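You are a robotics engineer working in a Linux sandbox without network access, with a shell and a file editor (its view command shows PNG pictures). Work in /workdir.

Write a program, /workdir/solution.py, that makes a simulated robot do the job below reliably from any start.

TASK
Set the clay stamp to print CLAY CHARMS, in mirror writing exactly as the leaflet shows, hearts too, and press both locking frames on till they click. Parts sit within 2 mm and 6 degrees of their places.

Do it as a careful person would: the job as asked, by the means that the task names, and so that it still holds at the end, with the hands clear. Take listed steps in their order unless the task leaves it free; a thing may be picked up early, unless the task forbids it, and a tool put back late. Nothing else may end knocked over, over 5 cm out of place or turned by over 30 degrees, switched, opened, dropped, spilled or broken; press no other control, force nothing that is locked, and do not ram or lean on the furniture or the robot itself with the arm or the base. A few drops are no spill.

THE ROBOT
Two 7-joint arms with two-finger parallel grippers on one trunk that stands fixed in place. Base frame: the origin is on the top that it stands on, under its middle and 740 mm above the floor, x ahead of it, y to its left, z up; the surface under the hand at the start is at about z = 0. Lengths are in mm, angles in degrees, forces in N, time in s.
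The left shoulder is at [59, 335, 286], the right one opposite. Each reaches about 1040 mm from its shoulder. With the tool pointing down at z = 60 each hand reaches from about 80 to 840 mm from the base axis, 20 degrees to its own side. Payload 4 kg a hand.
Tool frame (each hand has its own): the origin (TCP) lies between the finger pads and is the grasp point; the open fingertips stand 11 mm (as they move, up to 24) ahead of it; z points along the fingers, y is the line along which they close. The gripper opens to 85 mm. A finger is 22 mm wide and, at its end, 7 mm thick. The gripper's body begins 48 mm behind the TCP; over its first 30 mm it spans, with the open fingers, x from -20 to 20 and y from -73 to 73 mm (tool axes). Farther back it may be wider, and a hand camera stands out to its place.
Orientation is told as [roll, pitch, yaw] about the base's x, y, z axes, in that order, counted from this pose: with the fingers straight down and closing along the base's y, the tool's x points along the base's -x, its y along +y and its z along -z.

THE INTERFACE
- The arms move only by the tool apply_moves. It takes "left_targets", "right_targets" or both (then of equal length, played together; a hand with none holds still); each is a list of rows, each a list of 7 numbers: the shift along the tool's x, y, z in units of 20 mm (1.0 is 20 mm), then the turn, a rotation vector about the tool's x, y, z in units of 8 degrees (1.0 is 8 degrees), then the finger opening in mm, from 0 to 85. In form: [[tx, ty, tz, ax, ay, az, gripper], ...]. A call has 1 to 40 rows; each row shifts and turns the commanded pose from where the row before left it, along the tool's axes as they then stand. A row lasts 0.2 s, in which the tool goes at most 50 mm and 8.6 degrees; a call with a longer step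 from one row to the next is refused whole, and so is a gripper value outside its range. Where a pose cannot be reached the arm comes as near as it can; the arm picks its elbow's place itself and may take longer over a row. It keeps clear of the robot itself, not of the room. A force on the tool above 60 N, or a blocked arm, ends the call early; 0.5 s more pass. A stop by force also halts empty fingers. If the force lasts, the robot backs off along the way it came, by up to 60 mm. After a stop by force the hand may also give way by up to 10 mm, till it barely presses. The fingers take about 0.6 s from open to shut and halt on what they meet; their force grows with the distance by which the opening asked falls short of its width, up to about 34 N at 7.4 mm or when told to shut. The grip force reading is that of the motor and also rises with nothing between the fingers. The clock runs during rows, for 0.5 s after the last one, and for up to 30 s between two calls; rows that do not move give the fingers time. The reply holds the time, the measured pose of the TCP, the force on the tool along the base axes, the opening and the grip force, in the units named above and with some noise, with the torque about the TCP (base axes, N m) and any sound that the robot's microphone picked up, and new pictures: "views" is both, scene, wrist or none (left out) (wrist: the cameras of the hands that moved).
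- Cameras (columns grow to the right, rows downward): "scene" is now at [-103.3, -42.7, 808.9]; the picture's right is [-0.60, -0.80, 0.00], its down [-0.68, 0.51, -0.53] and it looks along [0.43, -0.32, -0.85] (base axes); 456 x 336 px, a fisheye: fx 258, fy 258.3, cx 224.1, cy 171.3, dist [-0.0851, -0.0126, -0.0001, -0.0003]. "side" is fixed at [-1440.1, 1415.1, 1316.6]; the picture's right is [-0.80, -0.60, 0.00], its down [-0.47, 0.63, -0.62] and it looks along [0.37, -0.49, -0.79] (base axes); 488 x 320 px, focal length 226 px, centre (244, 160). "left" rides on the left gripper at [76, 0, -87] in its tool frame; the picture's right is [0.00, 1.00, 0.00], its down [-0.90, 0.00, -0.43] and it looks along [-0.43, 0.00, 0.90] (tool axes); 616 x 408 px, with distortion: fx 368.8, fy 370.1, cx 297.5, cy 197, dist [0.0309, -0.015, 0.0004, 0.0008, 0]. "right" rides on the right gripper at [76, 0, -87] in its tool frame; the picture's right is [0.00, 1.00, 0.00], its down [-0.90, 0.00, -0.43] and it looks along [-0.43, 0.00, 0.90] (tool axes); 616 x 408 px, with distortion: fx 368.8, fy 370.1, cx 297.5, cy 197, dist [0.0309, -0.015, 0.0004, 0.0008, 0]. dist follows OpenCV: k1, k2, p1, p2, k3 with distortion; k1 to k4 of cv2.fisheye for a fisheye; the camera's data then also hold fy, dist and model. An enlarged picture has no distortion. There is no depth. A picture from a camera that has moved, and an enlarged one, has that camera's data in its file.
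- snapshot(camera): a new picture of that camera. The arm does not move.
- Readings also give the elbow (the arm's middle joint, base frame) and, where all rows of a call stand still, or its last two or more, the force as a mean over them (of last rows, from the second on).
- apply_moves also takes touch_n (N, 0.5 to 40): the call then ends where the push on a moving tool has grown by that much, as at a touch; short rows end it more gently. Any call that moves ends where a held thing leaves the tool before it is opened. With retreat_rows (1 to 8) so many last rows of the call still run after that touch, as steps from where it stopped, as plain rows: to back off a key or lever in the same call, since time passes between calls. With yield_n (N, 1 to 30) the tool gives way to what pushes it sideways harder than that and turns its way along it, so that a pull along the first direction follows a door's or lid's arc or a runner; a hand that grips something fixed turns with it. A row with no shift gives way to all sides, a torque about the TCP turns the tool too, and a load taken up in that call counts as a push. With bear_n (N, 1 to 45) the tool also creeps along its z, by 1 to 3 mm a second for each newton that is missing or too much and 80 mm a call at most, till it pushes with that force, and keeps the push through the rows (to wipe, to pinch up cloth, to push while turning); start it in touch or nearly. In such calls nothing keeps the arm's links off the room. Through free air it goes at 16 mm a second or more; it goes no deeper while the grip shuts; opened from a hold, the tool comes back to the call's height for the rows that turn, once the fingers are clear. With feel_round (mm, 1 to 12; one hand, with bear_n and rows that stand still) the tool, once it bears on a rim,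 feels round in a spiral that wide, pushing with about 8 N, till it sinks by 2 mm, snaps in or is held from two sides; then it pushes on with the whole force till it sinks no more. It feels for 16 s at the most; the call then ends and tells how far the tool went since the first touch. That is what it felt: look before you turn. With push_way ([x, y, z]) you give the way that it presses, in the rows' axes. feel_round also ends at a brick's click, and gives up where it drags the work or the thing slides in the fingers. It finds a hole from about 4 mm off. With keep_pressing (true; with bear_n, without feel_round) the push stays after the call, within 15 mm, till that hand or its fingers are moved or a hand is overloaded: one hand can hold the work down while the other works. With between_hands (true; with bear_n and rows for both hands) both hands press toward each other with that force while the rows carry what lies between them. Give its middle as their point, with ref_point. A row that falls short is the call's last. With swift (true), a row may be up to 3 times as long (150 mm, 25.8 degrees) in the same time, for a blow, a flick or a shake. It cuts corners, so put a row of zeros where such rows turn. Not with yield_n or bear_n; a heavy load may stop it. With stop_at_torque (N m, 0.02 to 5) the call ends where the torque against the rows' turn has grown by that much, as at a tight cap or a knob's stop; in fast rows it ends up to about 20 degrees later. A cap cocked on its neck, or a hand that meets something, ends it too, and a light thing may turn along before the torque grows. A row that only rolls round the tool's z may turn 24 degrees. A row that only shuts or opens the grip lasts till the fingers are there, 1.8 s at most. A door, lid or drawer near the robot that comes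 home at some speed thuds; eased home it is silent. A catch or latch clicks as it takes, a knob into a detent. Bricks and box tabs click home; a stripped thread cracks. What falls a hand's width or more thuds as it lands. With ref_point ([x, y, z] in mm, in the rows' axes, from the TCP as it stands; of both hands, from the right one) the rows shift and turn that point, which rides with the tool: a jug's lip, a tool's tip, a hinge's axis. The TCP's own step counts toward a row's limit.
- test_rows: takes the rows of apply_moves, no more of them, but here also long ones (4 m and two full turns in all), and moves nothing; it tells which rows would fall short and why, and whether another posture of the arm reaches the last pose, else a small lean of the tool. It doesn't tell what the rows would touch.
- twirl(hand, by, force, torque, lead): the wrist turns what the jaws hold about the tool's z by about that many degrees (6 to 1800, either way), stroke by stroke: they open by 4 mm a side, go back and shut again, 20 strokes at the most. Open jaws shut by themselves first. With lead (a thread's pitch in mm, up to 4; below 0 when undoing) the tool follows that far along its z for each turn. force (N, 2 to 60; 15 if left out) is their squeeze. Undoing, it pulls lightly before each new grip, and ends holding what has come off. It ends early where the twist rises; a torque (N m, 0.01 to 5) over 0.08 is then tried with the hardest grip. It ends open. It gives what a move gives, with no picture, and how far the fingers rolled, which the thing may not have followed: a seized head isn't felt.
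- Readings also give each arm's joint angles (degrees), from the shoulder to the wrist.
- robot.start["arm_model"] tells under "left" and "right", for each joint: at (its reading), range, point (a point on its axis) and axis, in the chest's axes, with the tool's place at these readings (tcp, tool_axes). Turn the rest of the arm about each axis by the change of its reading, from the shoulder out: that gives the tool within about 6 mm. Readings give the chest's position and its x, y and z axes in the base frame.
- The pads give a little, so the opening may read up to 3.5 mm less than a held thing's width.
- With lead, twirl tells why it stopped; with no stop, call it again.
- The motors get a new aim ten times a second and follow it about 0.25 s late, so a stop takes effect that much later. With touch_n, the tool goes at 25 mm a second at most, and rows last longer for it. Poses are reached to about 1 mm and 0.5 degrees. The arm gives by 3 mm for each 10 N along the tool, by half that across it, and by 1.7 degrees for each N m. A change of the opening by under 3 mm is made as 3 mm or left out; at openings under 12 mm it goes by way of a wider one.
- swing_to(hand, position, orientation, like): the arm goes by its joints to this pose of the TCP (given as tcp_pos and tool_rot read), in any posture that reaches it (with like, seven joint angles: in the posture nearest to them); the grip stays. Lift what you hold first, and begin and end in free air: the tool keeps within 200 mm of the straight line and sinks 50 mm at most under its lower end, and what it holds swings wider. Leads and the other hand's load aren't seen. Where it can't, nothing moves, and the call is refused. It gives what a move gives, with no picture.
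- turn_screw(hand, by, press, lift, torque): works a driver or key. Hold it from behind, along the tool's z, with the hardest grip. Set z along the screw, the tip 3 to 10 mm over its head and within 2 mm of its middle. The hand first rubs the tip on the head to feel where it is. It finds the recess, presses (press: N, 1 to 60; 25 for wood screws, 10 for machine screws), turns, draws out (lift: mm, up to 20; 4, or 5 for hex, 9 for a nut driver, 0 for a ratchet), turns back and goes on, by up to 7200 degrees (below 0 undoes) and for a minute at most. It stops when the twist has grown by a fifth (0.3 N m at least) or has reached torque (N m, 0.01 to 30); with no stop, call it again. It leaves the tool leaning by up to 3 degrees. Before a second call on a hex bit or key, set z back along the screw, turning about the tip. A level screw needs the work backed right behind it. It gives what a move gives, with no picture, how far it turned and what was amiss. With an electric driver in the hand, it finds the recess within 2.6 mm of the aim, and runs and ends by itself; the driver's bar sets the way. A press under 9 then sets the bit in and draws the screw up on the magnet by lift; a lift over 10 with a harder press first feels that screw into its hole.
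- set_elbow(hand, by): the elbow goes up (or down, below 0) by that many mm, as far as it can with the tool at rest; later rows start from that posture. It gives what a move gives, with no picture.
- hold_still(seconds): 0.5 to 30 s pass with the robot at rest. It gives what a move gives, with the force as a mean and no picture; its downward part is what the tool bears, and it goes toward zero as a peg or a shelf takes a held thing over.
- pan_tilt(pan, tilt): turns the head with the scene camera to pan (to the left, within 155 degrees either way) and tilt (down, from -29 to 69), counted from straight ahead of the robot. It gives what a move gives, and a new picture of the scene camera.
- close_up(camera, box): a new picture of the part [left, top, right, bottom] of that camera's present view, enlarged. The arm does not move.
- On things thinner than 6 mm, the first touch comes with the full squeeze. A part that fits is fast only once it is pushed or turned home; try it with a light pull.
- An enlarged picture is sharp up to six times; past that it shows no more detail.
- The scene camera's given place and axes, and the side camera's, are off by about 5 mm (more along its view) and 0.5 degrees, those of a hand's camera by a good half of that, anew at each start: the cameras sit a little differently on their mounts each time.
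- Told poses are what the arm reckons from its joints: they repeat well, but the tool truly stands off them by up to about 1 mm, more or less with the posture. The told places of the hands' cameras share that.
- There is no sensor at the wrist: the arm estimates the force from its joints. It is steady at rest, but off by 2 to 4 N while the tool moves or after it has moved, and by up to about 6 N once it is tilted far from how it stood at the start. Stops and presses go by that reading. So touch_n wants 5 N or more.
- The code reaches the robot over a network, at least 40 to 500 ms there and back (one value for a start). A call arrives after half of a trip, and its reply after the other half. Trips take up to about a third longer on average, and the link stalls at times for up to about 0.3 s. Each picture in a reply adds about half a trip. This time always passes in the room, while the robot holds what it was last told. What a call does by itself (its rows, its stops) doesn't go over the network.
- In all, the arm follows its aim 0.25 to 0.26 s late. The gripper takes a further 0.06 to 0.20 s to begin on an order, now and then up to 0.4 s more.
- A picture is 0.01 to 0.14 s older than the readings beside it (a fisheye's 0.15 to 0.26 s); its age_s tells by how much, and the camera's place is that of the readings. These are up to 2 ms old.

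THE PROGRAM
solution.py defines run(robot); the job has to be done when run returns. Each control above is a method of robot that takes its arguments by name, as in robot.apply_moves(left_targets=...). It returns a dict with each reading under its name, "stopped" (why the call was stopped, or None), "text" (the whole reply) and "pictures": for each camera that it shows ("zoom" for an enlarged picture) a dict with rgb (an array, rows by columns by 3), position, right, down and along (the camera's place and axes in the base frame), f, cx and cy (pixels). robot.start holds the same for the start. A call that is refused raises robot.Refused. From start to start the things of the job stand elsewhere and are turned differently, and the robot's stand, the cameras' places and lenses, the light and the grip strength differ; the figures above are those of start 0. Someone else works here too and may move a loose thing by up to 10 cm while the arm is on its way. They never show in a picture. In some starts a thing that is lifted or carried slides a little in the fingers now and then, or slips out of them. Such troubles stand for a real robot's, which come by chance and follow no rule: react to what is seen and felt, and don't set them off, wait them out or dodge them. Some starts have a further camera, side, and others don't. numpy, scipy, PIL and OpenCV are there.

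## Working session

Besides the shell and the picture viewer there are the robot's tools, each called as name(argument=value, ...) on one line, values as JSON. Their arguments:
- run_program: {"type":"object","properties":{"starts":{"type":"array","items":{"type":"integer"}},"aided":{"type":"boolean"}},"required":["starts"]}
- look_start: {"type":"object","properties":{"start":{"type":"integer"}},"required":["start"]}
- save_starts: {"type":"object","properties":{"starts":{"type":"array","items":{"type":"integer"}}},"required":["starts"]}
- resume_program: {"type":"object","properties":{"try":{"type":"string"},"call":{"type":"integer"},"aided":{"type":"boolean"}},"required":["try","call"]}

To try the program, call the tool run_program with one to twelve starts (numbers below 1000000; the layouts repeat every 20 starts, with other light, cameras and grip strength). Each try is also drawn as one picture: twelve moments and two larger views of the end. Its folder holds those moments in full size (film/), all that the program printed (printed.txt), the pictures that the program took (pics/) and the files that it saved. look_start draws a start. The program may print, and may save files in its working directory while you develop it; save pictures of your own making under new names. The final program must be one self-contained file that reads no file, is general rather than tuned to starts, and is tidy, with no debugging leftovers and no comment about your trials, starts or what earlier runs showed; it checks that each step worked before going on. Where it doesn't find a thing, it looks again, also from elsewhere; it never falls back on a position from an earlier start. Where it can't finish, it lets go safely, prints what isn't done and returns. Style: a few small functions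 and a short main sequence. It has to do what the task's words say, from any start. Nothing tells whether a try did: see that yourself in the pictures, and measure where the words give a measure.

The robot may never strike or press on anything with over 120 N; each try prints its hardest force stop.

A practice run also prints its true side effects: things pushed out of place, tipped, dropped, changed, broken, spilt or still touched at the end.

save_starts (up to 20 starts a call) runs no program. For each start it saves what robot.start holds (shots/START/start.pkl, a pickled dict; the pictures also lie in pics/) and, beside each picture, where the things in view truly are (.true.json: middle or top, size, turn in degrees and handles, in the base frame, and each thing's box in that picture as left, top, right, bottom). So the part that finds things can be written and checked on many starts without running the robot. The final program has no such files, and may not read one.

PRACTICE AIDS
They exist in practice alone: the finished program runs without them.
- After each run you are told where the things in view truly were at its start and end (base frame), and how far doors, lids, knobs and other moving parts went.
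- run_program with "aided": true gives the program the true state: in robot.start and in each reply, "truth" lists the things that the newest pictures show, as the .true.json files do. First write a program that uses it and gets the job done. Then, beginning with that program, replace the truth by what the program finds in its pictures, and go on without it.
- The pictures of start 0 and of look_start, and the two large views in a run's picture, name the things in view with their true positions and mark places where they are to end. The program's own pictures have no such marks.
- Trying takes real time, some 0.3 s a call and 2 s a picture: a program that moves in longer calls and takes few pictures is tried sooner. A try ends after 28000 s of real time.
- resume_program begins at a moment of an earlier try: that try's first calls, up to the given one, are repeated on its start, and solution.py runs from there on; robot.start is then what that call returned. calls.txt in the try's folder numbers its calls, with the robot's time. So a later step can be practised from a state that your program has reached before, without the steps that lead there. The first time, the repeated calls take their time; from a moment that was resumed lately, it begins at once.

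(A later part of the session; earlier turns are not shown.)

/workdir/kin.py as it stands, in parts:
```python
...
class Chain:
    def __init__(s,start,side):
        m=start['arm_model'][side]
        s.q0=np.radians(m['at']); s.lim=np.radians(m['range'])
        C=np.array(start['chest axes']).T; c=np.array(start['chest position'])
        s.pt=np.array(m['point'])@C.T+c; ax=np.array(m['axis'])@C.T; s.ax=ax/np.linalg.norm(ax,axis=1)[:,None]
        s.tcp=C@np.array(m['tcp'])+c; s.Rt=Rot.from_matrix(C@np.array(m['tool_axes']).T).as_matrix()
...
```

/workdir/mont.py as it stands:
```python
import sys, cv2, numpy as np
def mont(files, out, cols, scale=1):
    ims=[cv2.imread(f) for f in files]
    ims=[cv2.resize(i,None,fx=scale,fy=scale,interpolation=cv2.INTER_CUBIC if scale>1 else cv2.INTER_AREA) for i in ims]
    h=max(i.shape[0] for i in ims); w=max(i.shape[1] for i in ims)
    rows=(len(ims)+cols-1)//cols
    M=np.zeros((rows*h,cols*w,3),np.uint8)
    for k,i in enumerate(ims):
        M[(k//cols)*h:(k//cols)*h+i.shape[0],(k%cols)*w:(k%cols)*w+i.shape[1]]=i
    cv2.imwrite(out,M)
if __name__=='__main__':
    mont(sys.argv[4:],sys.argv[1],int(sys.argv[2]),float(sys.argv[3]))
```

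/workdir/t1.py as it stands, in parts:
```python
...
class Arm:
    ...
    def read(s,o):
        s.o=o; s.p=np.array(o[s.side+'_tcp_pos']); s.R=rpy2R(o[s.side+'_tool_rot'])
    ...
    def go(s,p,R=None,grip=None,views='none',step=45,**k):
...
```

View /workdir/m1.png

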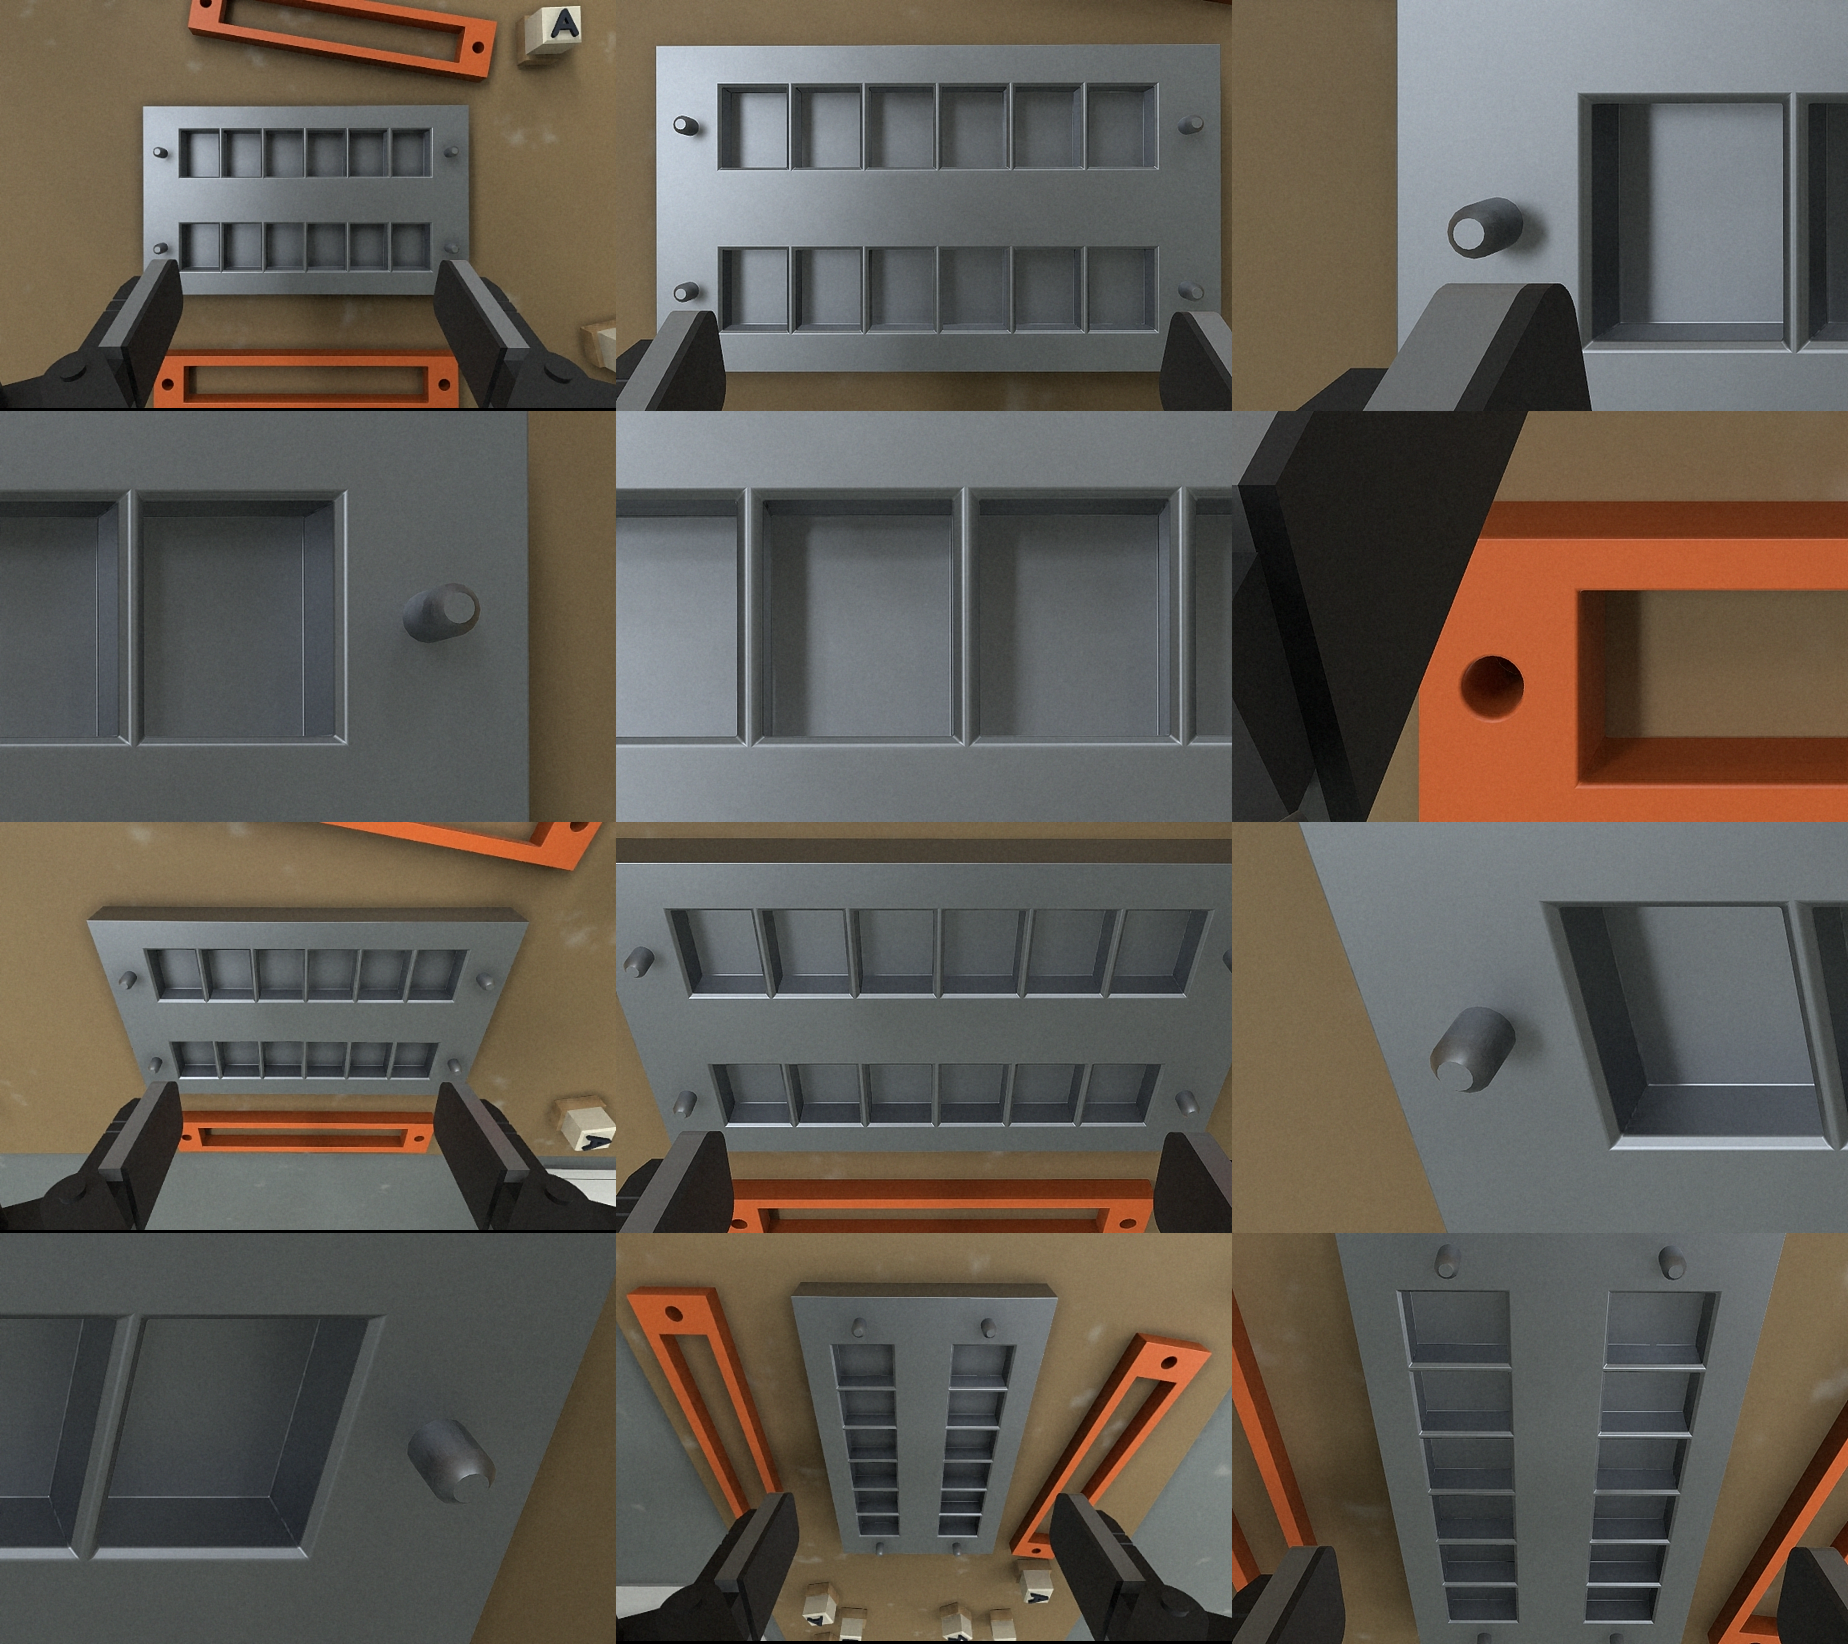

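```bash
cd /workdir; P=runs/005_start0/pics; F=($(ls $P/*.png | grep -v 000_)); python3 mont.py m1.png 4 0.7 ${F[@]:13:16}
```

```text
(no output)
```

View /workdir/m1.png

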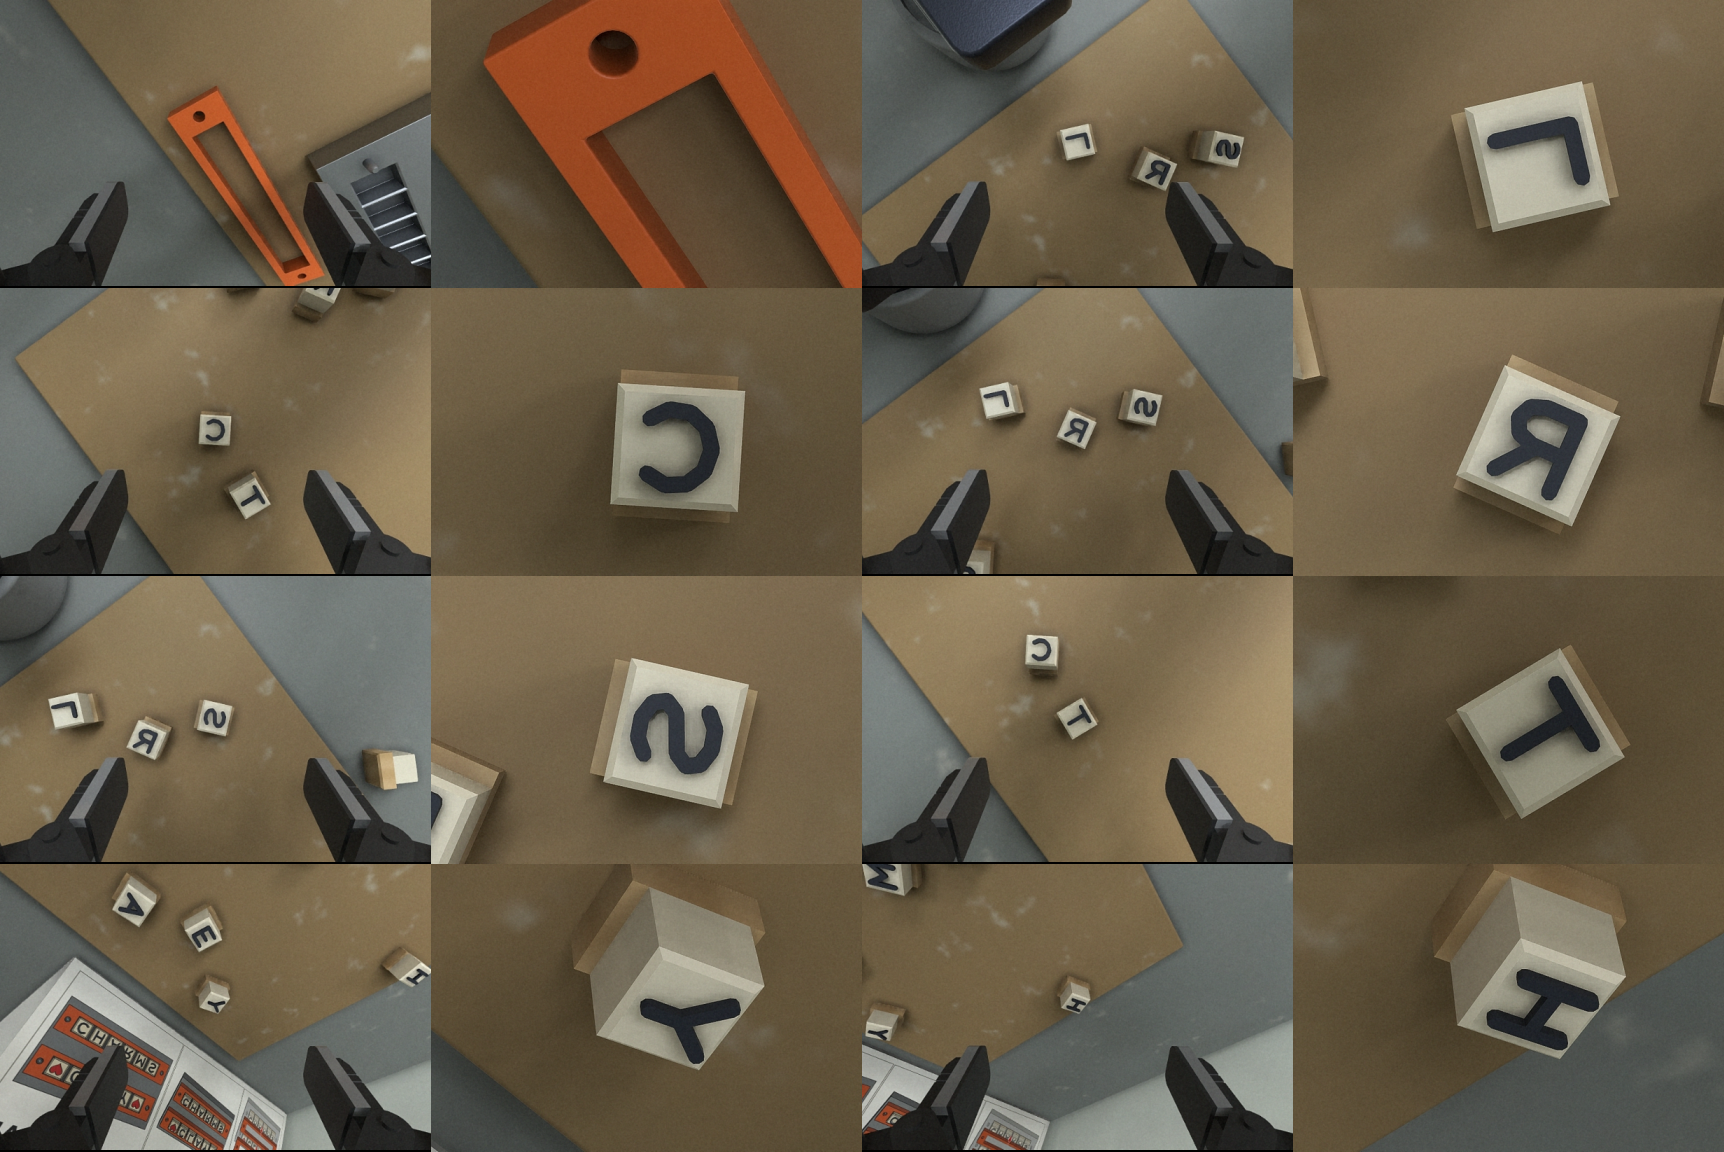

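```bash
mkdir -p /workdir/src; cd /workdir; cat > src/a_geom.py <<'E'
import itertools

import cv2
import numpy as np
from scipy.optimize import least_squares
from scipy.spatial import ConvexHull
from scipy.spatial.transform import Rotation


# ---------------------------------------------------------------- poses (4 x 4, mm and degrees)

def pose(at=(0, 0, 0), turn=(0, 0, 0)):
    """A pose from a place and a rotation vector in degrees or a rotation matrix."""
    T = np.eye(4)
    T[:3, 3] = at
    T[:3, :3] = turn if np.ndim(turn) == 2 else cv2.Rodrigues(np.radians(np.array(turn, float)))[0]
    return T


def apply(T, points):
    return np.asarray(points, float) @ T[:3, :3].T + T[:3, 3]


def twist(A, B):
    """The shift and the turn that lead from A to B, in A's axes."""
    D = np.linalg.inv(A) @ B
    return np.r_[D[:3, 3], Rotation.from_matrix(D[:3, :3]).as_rotvec(degrees=True)]


def gap(A, B):
    d = twist(A, B)
    return np.linalg.norm(d[:3]), np.linalg.norm(d[3:])


def raised(T, dz):
    return pose((0, 0, dz)) @ T


def heading(T):
    return np.degrees(np.arctan2(T[1, 0] - T[0, 1], T[0, 0] + T[1, 1]))


def tilt(T):
    return np.degrees(np.arccos(np.clip(T[2, 2], -1, 1)))


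def level(T, z):
    return pose((T[0, 3], T[1, 3], z), (0, 0, heading(T)))


def rectangle(hx, hy, z, x=0, y=0):
    return [(x + a * hx, y + b * hy, z) for a, b in ((-1, -1), (1, -1), (1, 1), (-1, 1))]


class Solid:
    """A convex body: its corners, its face planes and its edges with the faces beside them."""

    def __init__(self, *rings):
        self.corners = np.array(list(itertools.chain(*rings)), float)
        self.planes = np.unique(ConvexHull(self.corners).equations.round(6), axis=0)
        on = np.abs(self.corners @ self.planes[:, :3].T + self.planes[:, 3]) < 1e-3
        self.edges = [(self.corners[i], self.corners[j])
                      for i, j in itertools.combinations(range(len(on)), 2) if (on[i] & on[j]).sum() == 2]

    def distance(self, points):
        """How far the points lie outside (a lower bound), negative inside."""
        return (points @ self.planes[:, :3].T + self.planes[:, 3]).max(-1)

    def hides(self, points, eye, margin=-0.03):
        """Which of the points the body, grown by the margin, hides from the eye."""
        start = points @ self.planes[:, :3].T + self.planes[:, 3] - margin
        slope = (eye - points) @ self.planes[:, :3].T
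        cross = -start / np.where(np.abs(slope) < 1e-9, 1e-9, slope)
        enter = np.where(slope < 0, cross, 0).max(1)
        leave = np.where(slope >= 0, cross, 1).min(1)
        return np.maximum(enter, 0) < np.minimum(leave, 1)


def box(hx, hy, z0, z1, x=0, y=0):
    return Solid(rectangle(hx, hy, z0, x, y), rectangle(hx, hy, z1, x, y))


def loop(points):
    return list(zip(points, points[1:] + points[:1]))


class Shape:
    """What a part looks like: sample points on its edges, and the solids that hide them."""

    def __init__(self, edges, solids, spacing):
        self.solids, points, ways = solids, [], []
        for a, b in np.array(edges, float):
            length = np.linalg.norm(b - a)
            n = int(length / spacing + 0.3)
            points += [a + (b - a) * (i + 1) / (n + 1) for i in range(n)]
            ways += [(b - a) / length] * n
        self.points, self.ways = np.array(points), np.array(ways)
E
cat > src/c_view.py <<'E'


# ---------------------------------------------------------------- pictures and edge fitting

class View:
    """An undistorted picture with its camera; `blinds` are (pose, solid) pairs that stand in the way."""

    def __init__(self, picture, mount, blinds=()):
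        self.rgb = np.asarray(picture["rgb"], np.float32)
        self.log = np.log(cv2.GaussianBlur(self.rgb, (0, 0), 0.7) + 12)
        axes = np.column_stack([picture[k] for k in ("right", "down", "along")])
        self.told = pose(picture["position"], Rotation.from_matrix(axes).as_matrix())
        self.f, self.centre = picture["f"], np.array([picture["cx"], picture["cy"]]) - 0.5
        self.size = np.array(self.rgb.shape[1::-1])
        self.blinds = list(blinds)
        self.mount(mount)

    def mount(self, mount):
        self.pose = self.told @ mount
        self.eye = self.pose[:3, 3]

    def project(self, points):
        c = (points - self.eye) @ self.pose[:3, :3]
        return c[..., :2] / np.maximum(c[..., 2:], 1) * self.f + self.centre

    def locate(self, pixels, z):
        """Where the pixels' rays meet the height z."""
        xy = (np.asarray(pixels, float) - self.centre) / self.f
        rays = np.concatenate([xy, np.ones_like(xy[..., :1])], -1) @ self.pose[:3, :3].T
        return self.eye + rays * (z - self.eye[2]) / np.minimum(rays[..., 2:], -1e-3)

    def scale(self, point):
        """Pixels to the millimetre at a point."""
        return self.f / max((point - self.eye) @ self.pose[:3, 2], 20)

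    def shows(self, points, blinds=(), border=4):
        uv = self.project(points)
        seen = ((uv > border) & (uv < self.size - border)).all(1)
        for T, solid in [*self.blinds, *blinds]:
            back = np.linalg.inv(T)
            seen &= ~solid.hides(apply(back, points), apply(back, self.eye), 0.7)
        return seen


def sample(image, uv):
    """The image at pixel positions of any array shape."""
    flat = np.asarray(uv, np.float32).reshape(-1, 2)
    flat = np.pad(flat, ((0, -len(flat) % 1024), (0, 0))).reshape(-1, 1024, 2)
    out = cv2.remap(image, flat, None, cv2.INTER_LINEAR, borderMode=cv2.BORDER_REPLICATE)
    return out.reshape(-1, *image.shape[2:])[:uv[..., 0].size].reshape(*uv.shape[:-1], *image.shape[2:])


def visible_edges(view, shape, T, blinds=()):
    """The edge samples in sight, with their pixels and the normals of the edges there."""
    eye = apply(np.linalg.inv(T), view.eye)
    seen = view.shows(apply(T, shape.points), blinds)
    for solid in shape.solids:
        seen &= ~solid.hides(shape.points, eye)
    points = shape.points[seen]
    uv = view.project(apply(T, points))
    along = view.project(apply(T, points + shape.ways[seen] * 0.5)) - uv
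    along /= np.maximum(np.linalg.norm(along, axis=1, keepdims=True), 1e-6)
    return points, uv, along[:, ::-1] * (1, -1)


def edge_offsets(view, uv, normal, reach, spread):
    """For each sample, how far along its normal the likeliest colour step lies, and how clear it is."""
    steps = np.arange(-int(reach) - 2, int(reach) + 3)
    across = uv[:, None] + normal[:, None] * steps[:, None]
    along = normal[:, ::-1] * (1, -1)
    profile = sum(sample(view.log, across + along[:, None] * s * spread) for s in (-1, -0.5, 0, 0.5, 1)) / 5
    slope = np.linalg.norm(profile[:, 2:] - profile[:, :-2], axis=2) / 2
    before, here, after = slope[:, :-2], slope[:, 1:-1], slope[:, 2:]
    clear = np.where((here >= before) & (here > after), here ** 2 / (here ** 2 + 0.03 ** 2), 0)
    offset = steps[2:-2] + 0.5 * (after - before) / np.maximum(2 * here - before - after, 1e-6)
    best = (clear * here ** 0.25 * np.exp(-2 * (offset / reach) ** 2)).argmax(1)[:, None]
    return np.take_along_axis(offset, best, 1)[:, 0], np.take_along_axis(clear, best, 1)[:, 0]


def fit(views, shape, T, reaches, free=(50, 50, 50, 30, 30, 30), blinds=()):
    """Moves a shape till its edges lie on the pictures' edges, searching `reaches` mm in turn.

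    `free` is how far each of its six freedoms is expected to go. Returns the pose and the
    share of the visible edge samples that found an edge.
    """
    prior, stiff = T, np.diag(1 / np.square(free))
    for reach in reaches:
        rows, misses, weights, widths = [], [], [], []
        for view in views:
            points, uv, normal = visible_edges(view, shape, T, blinds)
            if len(points) < 12:
                continue
            scale = view.scale(apply(T, points.mean(0)))
            width = max(reach * scale, 2.0)
            offset, clear = edge_offsets(view, uv, normal, width, min(0.6 * scale, 4))
            moved = [view.project(apply(T @ pose(d[:3], d[3:]), points)) for d in np.eye(6) * 0.01]
            rows.append(np.stack([((m - uv) * normal).sum(1) * 100 for m in moved], 1))
            misses.append(offset), weights.append(clear), widths.append(np.full(len(uv), width))
        if not rows:
            return T, 0.0
        J, miss, clear, width = map(np.concatenate, (rows, misses, weights, widths))
        step, off = np.zeros(6), twist(prior, T)
        for soft in (0.7, 0.45, 0.3, 0.25):
            w = clear / (1 + ((miss - J @ step) / (soft * width)) ** 2) ** 2 / width ** 2
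            step = np.linalg.solve(J.T @ (J * w[:, None]) + stiff, J.T @ (w * miss) - stiff @ off)
        T = T @ pose(step[:3], step[3:])
    return T, float(np.mean(clear * (np.abs(miss - J @ step) < 0.4 * width)))
E
cat > dev.py <<'E'
import json,glob,pickle,os,sys,time
def load_src(g,names):
    for f in sorted(glob.glob('/workdir/src/*.py')):
        if os.path.basename(f)[0] in names: exec(compile(open(f).read(),f,'exec'),g)
import cv2,numpy as np
np.set_printoptions(suppress=True,linewidth=200,precision=2)
def pic(path):
    path=path.replace('.png','')
    p=json.load(open(path+'.json')); p['rgb']=cv2.imread(path+'.png')[...,::-1].copy(); return p
def tile(ims,cols,out,scale=1):
    ims=[cv2.resize(np.clip(i,0,255).astype(np.uint8),None,fx=scale,fy=scale,interpolation=cv2.INTER_AREA if scale<1 else cv2.INTER_CUBIC) for i in ims]
    h=max(i.shape[0] for i in ims); w=max(i.shape[1] for i in ims)
    M=np.zeros(((len(ims)+cols-1)//cols*h,cols*w,3),np.uint8)
    for k,i in enumerate(ims): M[k//cols*h:k//cols*h+i.shape[0],k%cols*w:k%cols*w+i.shape[1]]=i if i.ndim==3 else i[...,None]
    cv2.imwrite(out,M[...,::-1])
def dots(im,uv,col=(0,255,0),r=1):
    for u,v in uv: cv2.circle(im,(int(u*16),int(v*16)),int(r*16),col,-1,cv2.LINE_AA,4)
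    return im
E
cat > t2.py <<'E'
from dev import *
load_src(globals(),'ac')
P='runs/005_start0/pics/'
I=np.eye(4)
top=Shape(loop(rectangle(90,52,18)),[],3)
T0=pose((470,-40,9))
for n in ['005','013','019']:
    v=View(pic(P+n+'_zoom'),I)
    T,q=fit([v],top,T0,[6,4,3,2,1,1,.5,.5],free=(50,50,50,.5,.5,30)); print(n,twist(T0,T),q)
    if n=='005': Ta=T
# rectified profiles
for n in ['005','006','007','008']:
    v=View(pic(P+n+'_zoom'),I)
    def prof(a,b,w,z=18):
        a,b=np.array(a,float),np.array(b,float); L=np.linalg.norm(b-a); s=np.arange(0,L,0.05); u=(b-a)/L; nn=np.array([-u[1],u[0]])
        pts=a+s[:,None,None]*u+np.linspace(-w,w,21)[None,:,None]*nn
        pts=np.concatenate([pts,np.full(pts.shape[:2]+(1,),z)],-1)
        uv=v.project(apply(Ta,pts)); ok=((uv>2)&(uv<v.size-2)).all((1,2))
        pr=sample(v.log,uv).mean(1); g=np.linalg.norm(np.gradient(cv2.GaussianBlur(pr,(1,0),0,sigmaY=1.5),axis=0),axis=1)*ok
        return [(float(round((a+s[i]*u)@np.abs(u),2)),int(g[i]*1000)) for i in range(3,len(g)-3) if g[i]==g[i-3:i+4].max() and g[i]>0.012]
    print(n,'x',prof((-95,30),(95,30),2) if n!='006' else prof((-95,-18),(95,-18),2))
    print(n,'y',prof((58 if n=='007' else -10 if n!='006' else -58,-60),(58 if n=='007' else -10 if n!='006' else -58,60),3))
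E
python3 t2.py
```

```text
005 [ 4.01 -0.72 -2.12 -0.1  -0.03 -0.07] 0.9069809317588806
013 [ 3.95 -1.98 -0.71 -0.27  0.01 -0.13] 0.8870017528533936
019 [-0.    4.55 -0.56 -0.   -0.13 -0.14] 0.9664455056190491
005 x [(-90.0, 111), (-83.9, 16), (-77.5, 12), (-70.15, 104), (-68.85, 58), (-63.05, 48), (-48.1, 139), (-47.45, 149), (-46.75, 115), (-45.5, 19), (-43.6, 25), (-40.1, 39), (-24.75, 109), (-24.1, 122), (-23.15, 95), (-21.95, 19), (-17.4, 26), (-1.45, 32), (-0.5, 97), (0.45, 97), (5.55, 16), (21.15, 24), (22.05, 52), (23.0, 81), (24.0, 82), (24.75, 16), (28.2, 12), (42.75, 20), (46.3, 67), (47.5, 95), (48.2, 39), (65.3, 35), (65.7, 34), (69.05, 24), (69.75, 65), (70.4, 71), (90.05, 56)]
005 y [(-52.15, 62), (-40.1, 46), (-39.7, 16), (-38.8, 30), (-37.15, 22), (-36.55, 20), (-13.2, 23), (-12.25, 57), (11.85, 19), (12.5, 46), (13.2, 29), (35.2, 12), (36.8, 26), (38.7, 55), (39.95, 75), (52.1, 64)]
006 x [(-89.95, 164), (-70.35, 137), (-68.9, 158), (-66.05, 107), (-65.55, 12), (-62.65, 79), (-48.25, 242), (-47.5, 181), (-46.8, 135), (-45.95, 16), (-45.5, 135), (-44.5, 12), (-43.6, 85)]
006 y [(-40.0, 95), (-39.7, 120), (-38.8, 85), (-36.8, 170), (-14.55, 13), (-13.85, 16), (-13.1, 149), (-12.0, 157)]
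007 x [(42.95, 72), (43.15, 83), (45.3, 56), (45.6, 40), (46.45, 156), (46.8, 138), (47.5, 98), (48.2, 73), (50.05, 16), (50.4, 14), (65.35, 96), (65.55, 124), (68.65, 38), (68.95, 75), (69.9, 156), (70.25, 139), (89.9, 102), (90.8, 15), (91.3, 13)]
007 y [(12.1, 97), (12.4, 109), (12.95, 36), (34.75, 12), (37.05, 62), (38.75, 103), (39.3, 17), (39.85, 79)]
008 x [(-24.8, 219), (-23.95, 209), (-23.25, 122), (-22.1, 37), (-21.85, 40), (-21.15, 42), (-17.25, 50), (-1.9, 39), (-1.65, 74), (-1.35, 89), (-0.45, 187), (-0.15, 92), (0.35, 96), (1.25, 16), (1.55, 26), (5.4, 37), (20.75, 80), (20.95, 71), (22.0, 82), (23.05, 162), (23.35, 126), (24.05, 80), (24.85, 60), (27.8, 22)]
008 y [(12.0, 58), (12.35, 108), (13.2, 73), (32.25, 12), (35.5, 24), (37.05, 73), (37.95, 12), (38.8, 69), (40.05, 107)]
```

```bash
cd /workdir; cat > t2.py <<'E'
from dev import *
load_src(globals(),'ac')
P='runs/005_start0/pics/'
I=np.eye(4)
rims=[e for y in (-26,26) for e in loop(rectangle(70.25,14,18,0,y))]
top=Shape(loop(rectangle(90,52,18))+rims,[],3)
T0=pose((470,-40,9))
obs=[]
for ns in [['005','006','007','008'],['013','014','015'],['019','020']]:
    vs=[View(pic(P+n+'_zoom'),I) for n in ns]
    T,q=fit(vs[:1],top,T0,[6,4,3,2,1,1,.5,.5],free=(50,50,50,.5,.5,30))
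    print(ns,twist(T0,T),q)
    T,q=fit(vs,top,T,[.5,.5,.3,.3]); print(ns,twist(T0,T),q)
    obs.append((vs[0].told,np.linalg.inv(vs[0].told)@T))
def res(x):
    M=pose(x[:3],x[3:6]); Pl=pose((x[6],x[7],9),(0,0,x[8]))
    return np.concatenate([twist(Pl,t@M@c)/[.4,.4,.4,.15,.15,.15] for t,c in obs]+[x[:6]/[3,3,3,.4,.4,.4]])
r=least_squares(res,np.r_[np.zeros(6),470,-40,0]); print(r.x,r.fun)
M=pose(r.x[:3],r.x[3:6]); np.save('M0.npy',M)
# rectify
def rect(v,T,z,half,res=20):
    g=np.arange(-half*res,half*res+1)/res; X,Y=np.meshgrid(g,-g)
    return sample(v.rgb,v.project(apply(T,np.stack([X,Y,0*X+z],-1))))
ims=[]
v=View(pic(P+'006_zoom'),I); Ta=obs[0][0]@obs[0][1]
for z in (18,26): ims.append(rect(v,Ta@pose((-78,-26,0)),z,10))
v=View(pic(P+'007_zoom'),I)
for z in (18,26): ims.append(rect(v,Ta@pose((78,26,0)),z,10))
v=View(pic(P+'009_zoom'),M); ims.append(rect(v,pose((470-76,-145,9)),10,20,10))
v=View(pic(P+'025_zoom'),M); ims.append(rect(v,pose((470-76,-145,9)),10,20,10))
for im in ims:
    for k in range(0,401,20): im[k,::3]=(0,255,0) if k%100 else (255,0,0); im[::3,k]=(0,255,0) if k%100 else (255,0,0)
tile(ims,3,'m1.png',1.3)
E
python3 t2.py
```

```text
['005', '006', '007', '008'] [ 4.12 -0.77 -2.03  0.17  0.1  -0.11] 0.8344690203666687
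['005', '006', '007', '008'] [ 4.05 -0.78 -2.15 -0.13  0.11 -0.12] 0.7955798506736755
['013', '014', '015'] [ 4.03 -1.92 -0.61 -0.16  0.06 -0.12] 0.8550348281860352
['013', '014', '015'] [ 4.   -2.09 -0.79 -0.27  0.07 -0.13] 0.8211460709571838
['019', '020'] [ 3.16  4.5  -0.71  0.21 -0.08 -0.14] 0.7883507609367371
['019', '020'] [ 3.13  4.5  -0.7   0.5  -0.13 -0.13] 0.8075523376464844
[ -3.76  -1.02  -2.27   0.17   0.04  -0.32 470.39 -39.19   0.16] [ 0.17  0.33  0.33  0.3   0.49  0.26 -0.2  -0.53  0.06 -0.68  1.59 -0.11  0.04  0.21 -0.18  2.11  0.24 -0.15 -1.25 -0.34 -0.76  0.43  0.09 -0.8 ]
```

View /workdir/m1.png

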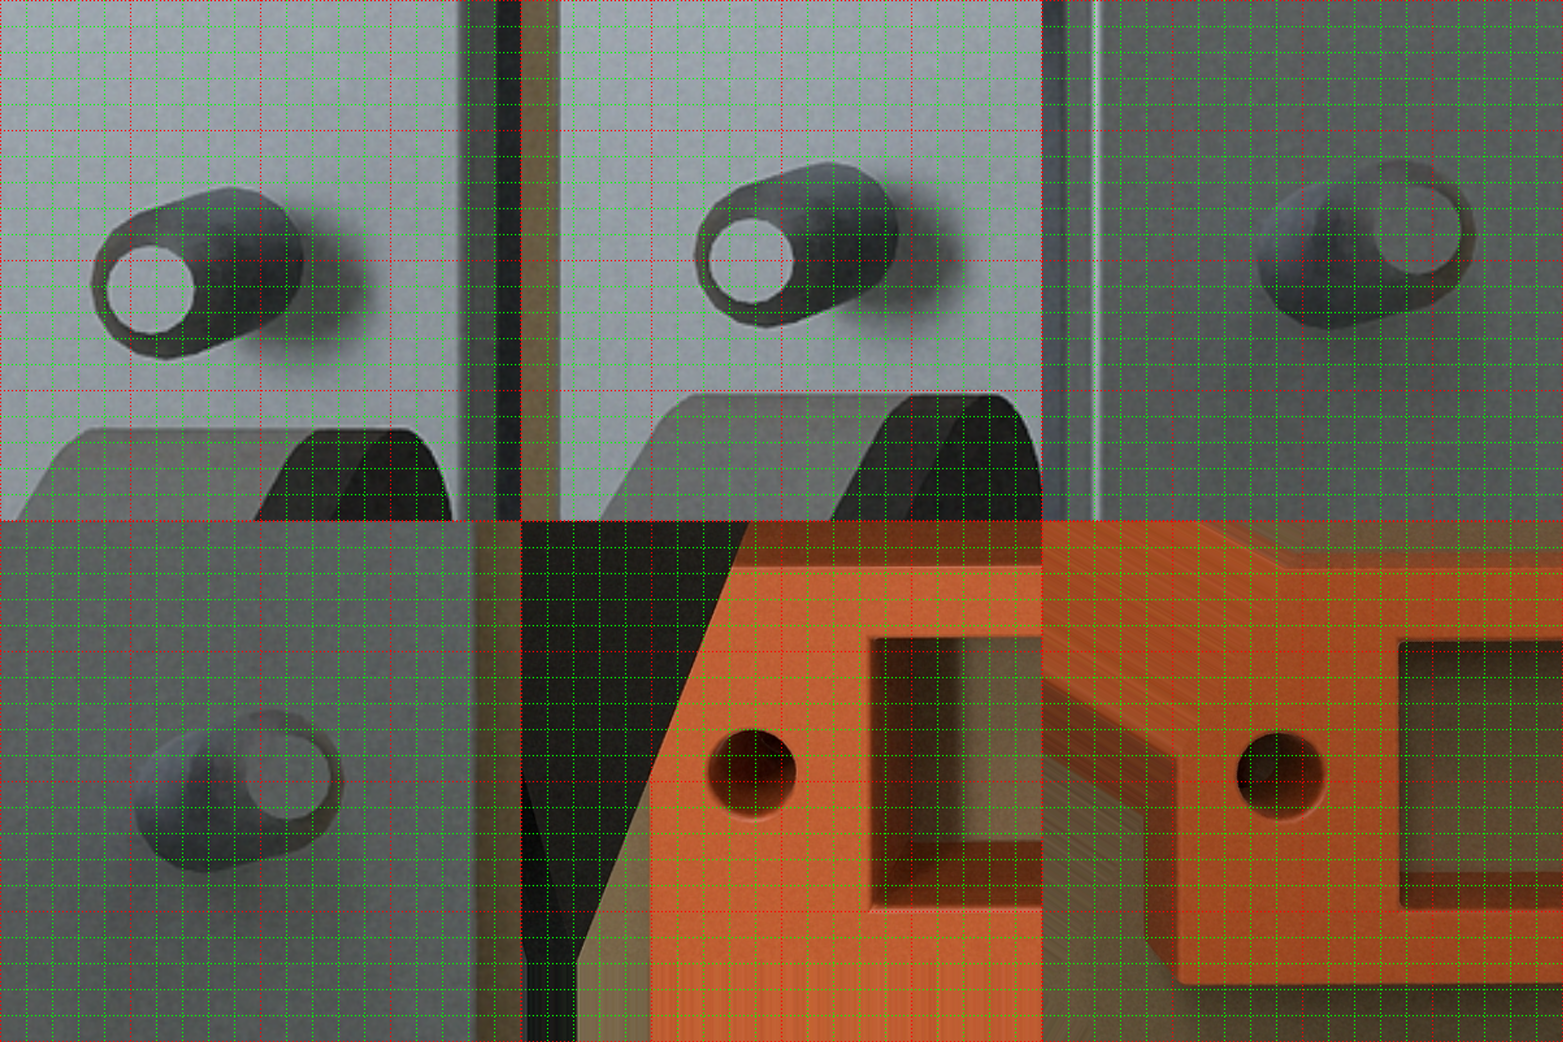

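```bash
cd /workdir; cat > t3.py <<'E'
from dev import *
load_src(globals(),'ac')
M=np.load('M0.npy')
P='runs/005_start0/pics/';Q='runs/004_start0/pics/'
def shape(x):
    zf,zt,c,cb,bw,bl=x
    foot=Solid(rectangle(10-cb,12.5-cb,0),rectangle(10,12.5,cb),rectangle(10,12.5,zf))
    body=Solid(rectangle(bw,bl,zf),rectangle(bw,bl,zt-c),rectangle(bw-c,bl-c,zt))
    return Shape(foot.edges+body.edges,[foot,body],1.5)
x=[9,26,1,0.8,10,10]
S=shape(x)
ims=[]
lying=pose((290,147,10),(0,0,149))@pose(turn=(0,90,0))@pose((0,0,-14))
lying2=pose((290,147,10),(0,0,149))@pose(turn=(0,-90,0))@pose((0,0,-14))
for f,T0 in [(Q+'013_zoom',pose((683,-3,9),(0,0,125))),(Q+'017_zoom',lying2),(Q+'021_zoom',lying2),(P+'051_zoom',pose((748,-132,9),(0,0,-66))),(P+'055_zoom',pose((840,18,9),(0,0,-67))),(P+'040_zoom',pose((169,21,9),(0,0,29)))]:
    v=View(pic(f),M)
    best=(None,0)
    cands=[T0] if T0 is not lying2 else [pose((290,147,10),(0,0,a))@pose(turn=(0,-90,0))@pose((0,0,-14)) for a in range(149,149+360,90)]
    for c in cands:
        T,q=fit([v],S,c,[3,2,1.5,1,.7,.5,.4,.4],free=(3,3,3,3,3,5))
        if q>best[1]: best=(T,q,c)
    T,q,c=best
    print(f,twist(c,T),q,T[:3,3],heading(T))
    im=np.clip(v.rgb*1.3,0,255).astype(np.uint8); pts,uv,n=visible_edges(v,S,T)
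    u0=v.project(apply(T,[0,0,14])).astype(int); dots(im,uv,r=0.8)
    ims.append(im[max(0,u0[1]-170):u0[1]+170,max(0,u0[0]-150):u0[0]+150])
tile(ims,3,'m1.png',2)
E
python3 t3.py
```

```text
runs/004_start0/pics/013_zoom [-0.19 -1.06 -0.75  1.02  0.97  0.09] 0.6099368929862976 [683.98  -2.55   8.25] 125.09191187061347
runs/004_start0/pics/017_zoom [-0.82  0.72  1.15  0.3  -0.32  0.28] 0.4014388918876648 [283.99 135.61   9.18] -120.41544165803651
runs/004_start0/pics/021_zoom [-1.02  0.35 -0.13  0.86 -0.32  0.17] 0.49743324518203735 [283.02 134.71   8.98] -119.97539972590246
runs/005_start0/pics/051_zoom [ 1.66  2.04 -2.68 -0.89 -0.48 -0.84] 0.5739589333534241 [ 750.54 -132.69    6.32] -66.83604907848323
runs/005_start0/pics/055_zoom [ 1.86  2.26 -2.71 -1.06 -0.51 -0.41] 0.560163676738739 [842.8   17.17   6.29] -67.41064483587026
runs/005_start0/pics/040_zoom [ 0.01  0.27  0.61 -1.34  0.04  0.51] 0.6082012057304382 [168.88  21.24   9.61] 29.506656286232364
```

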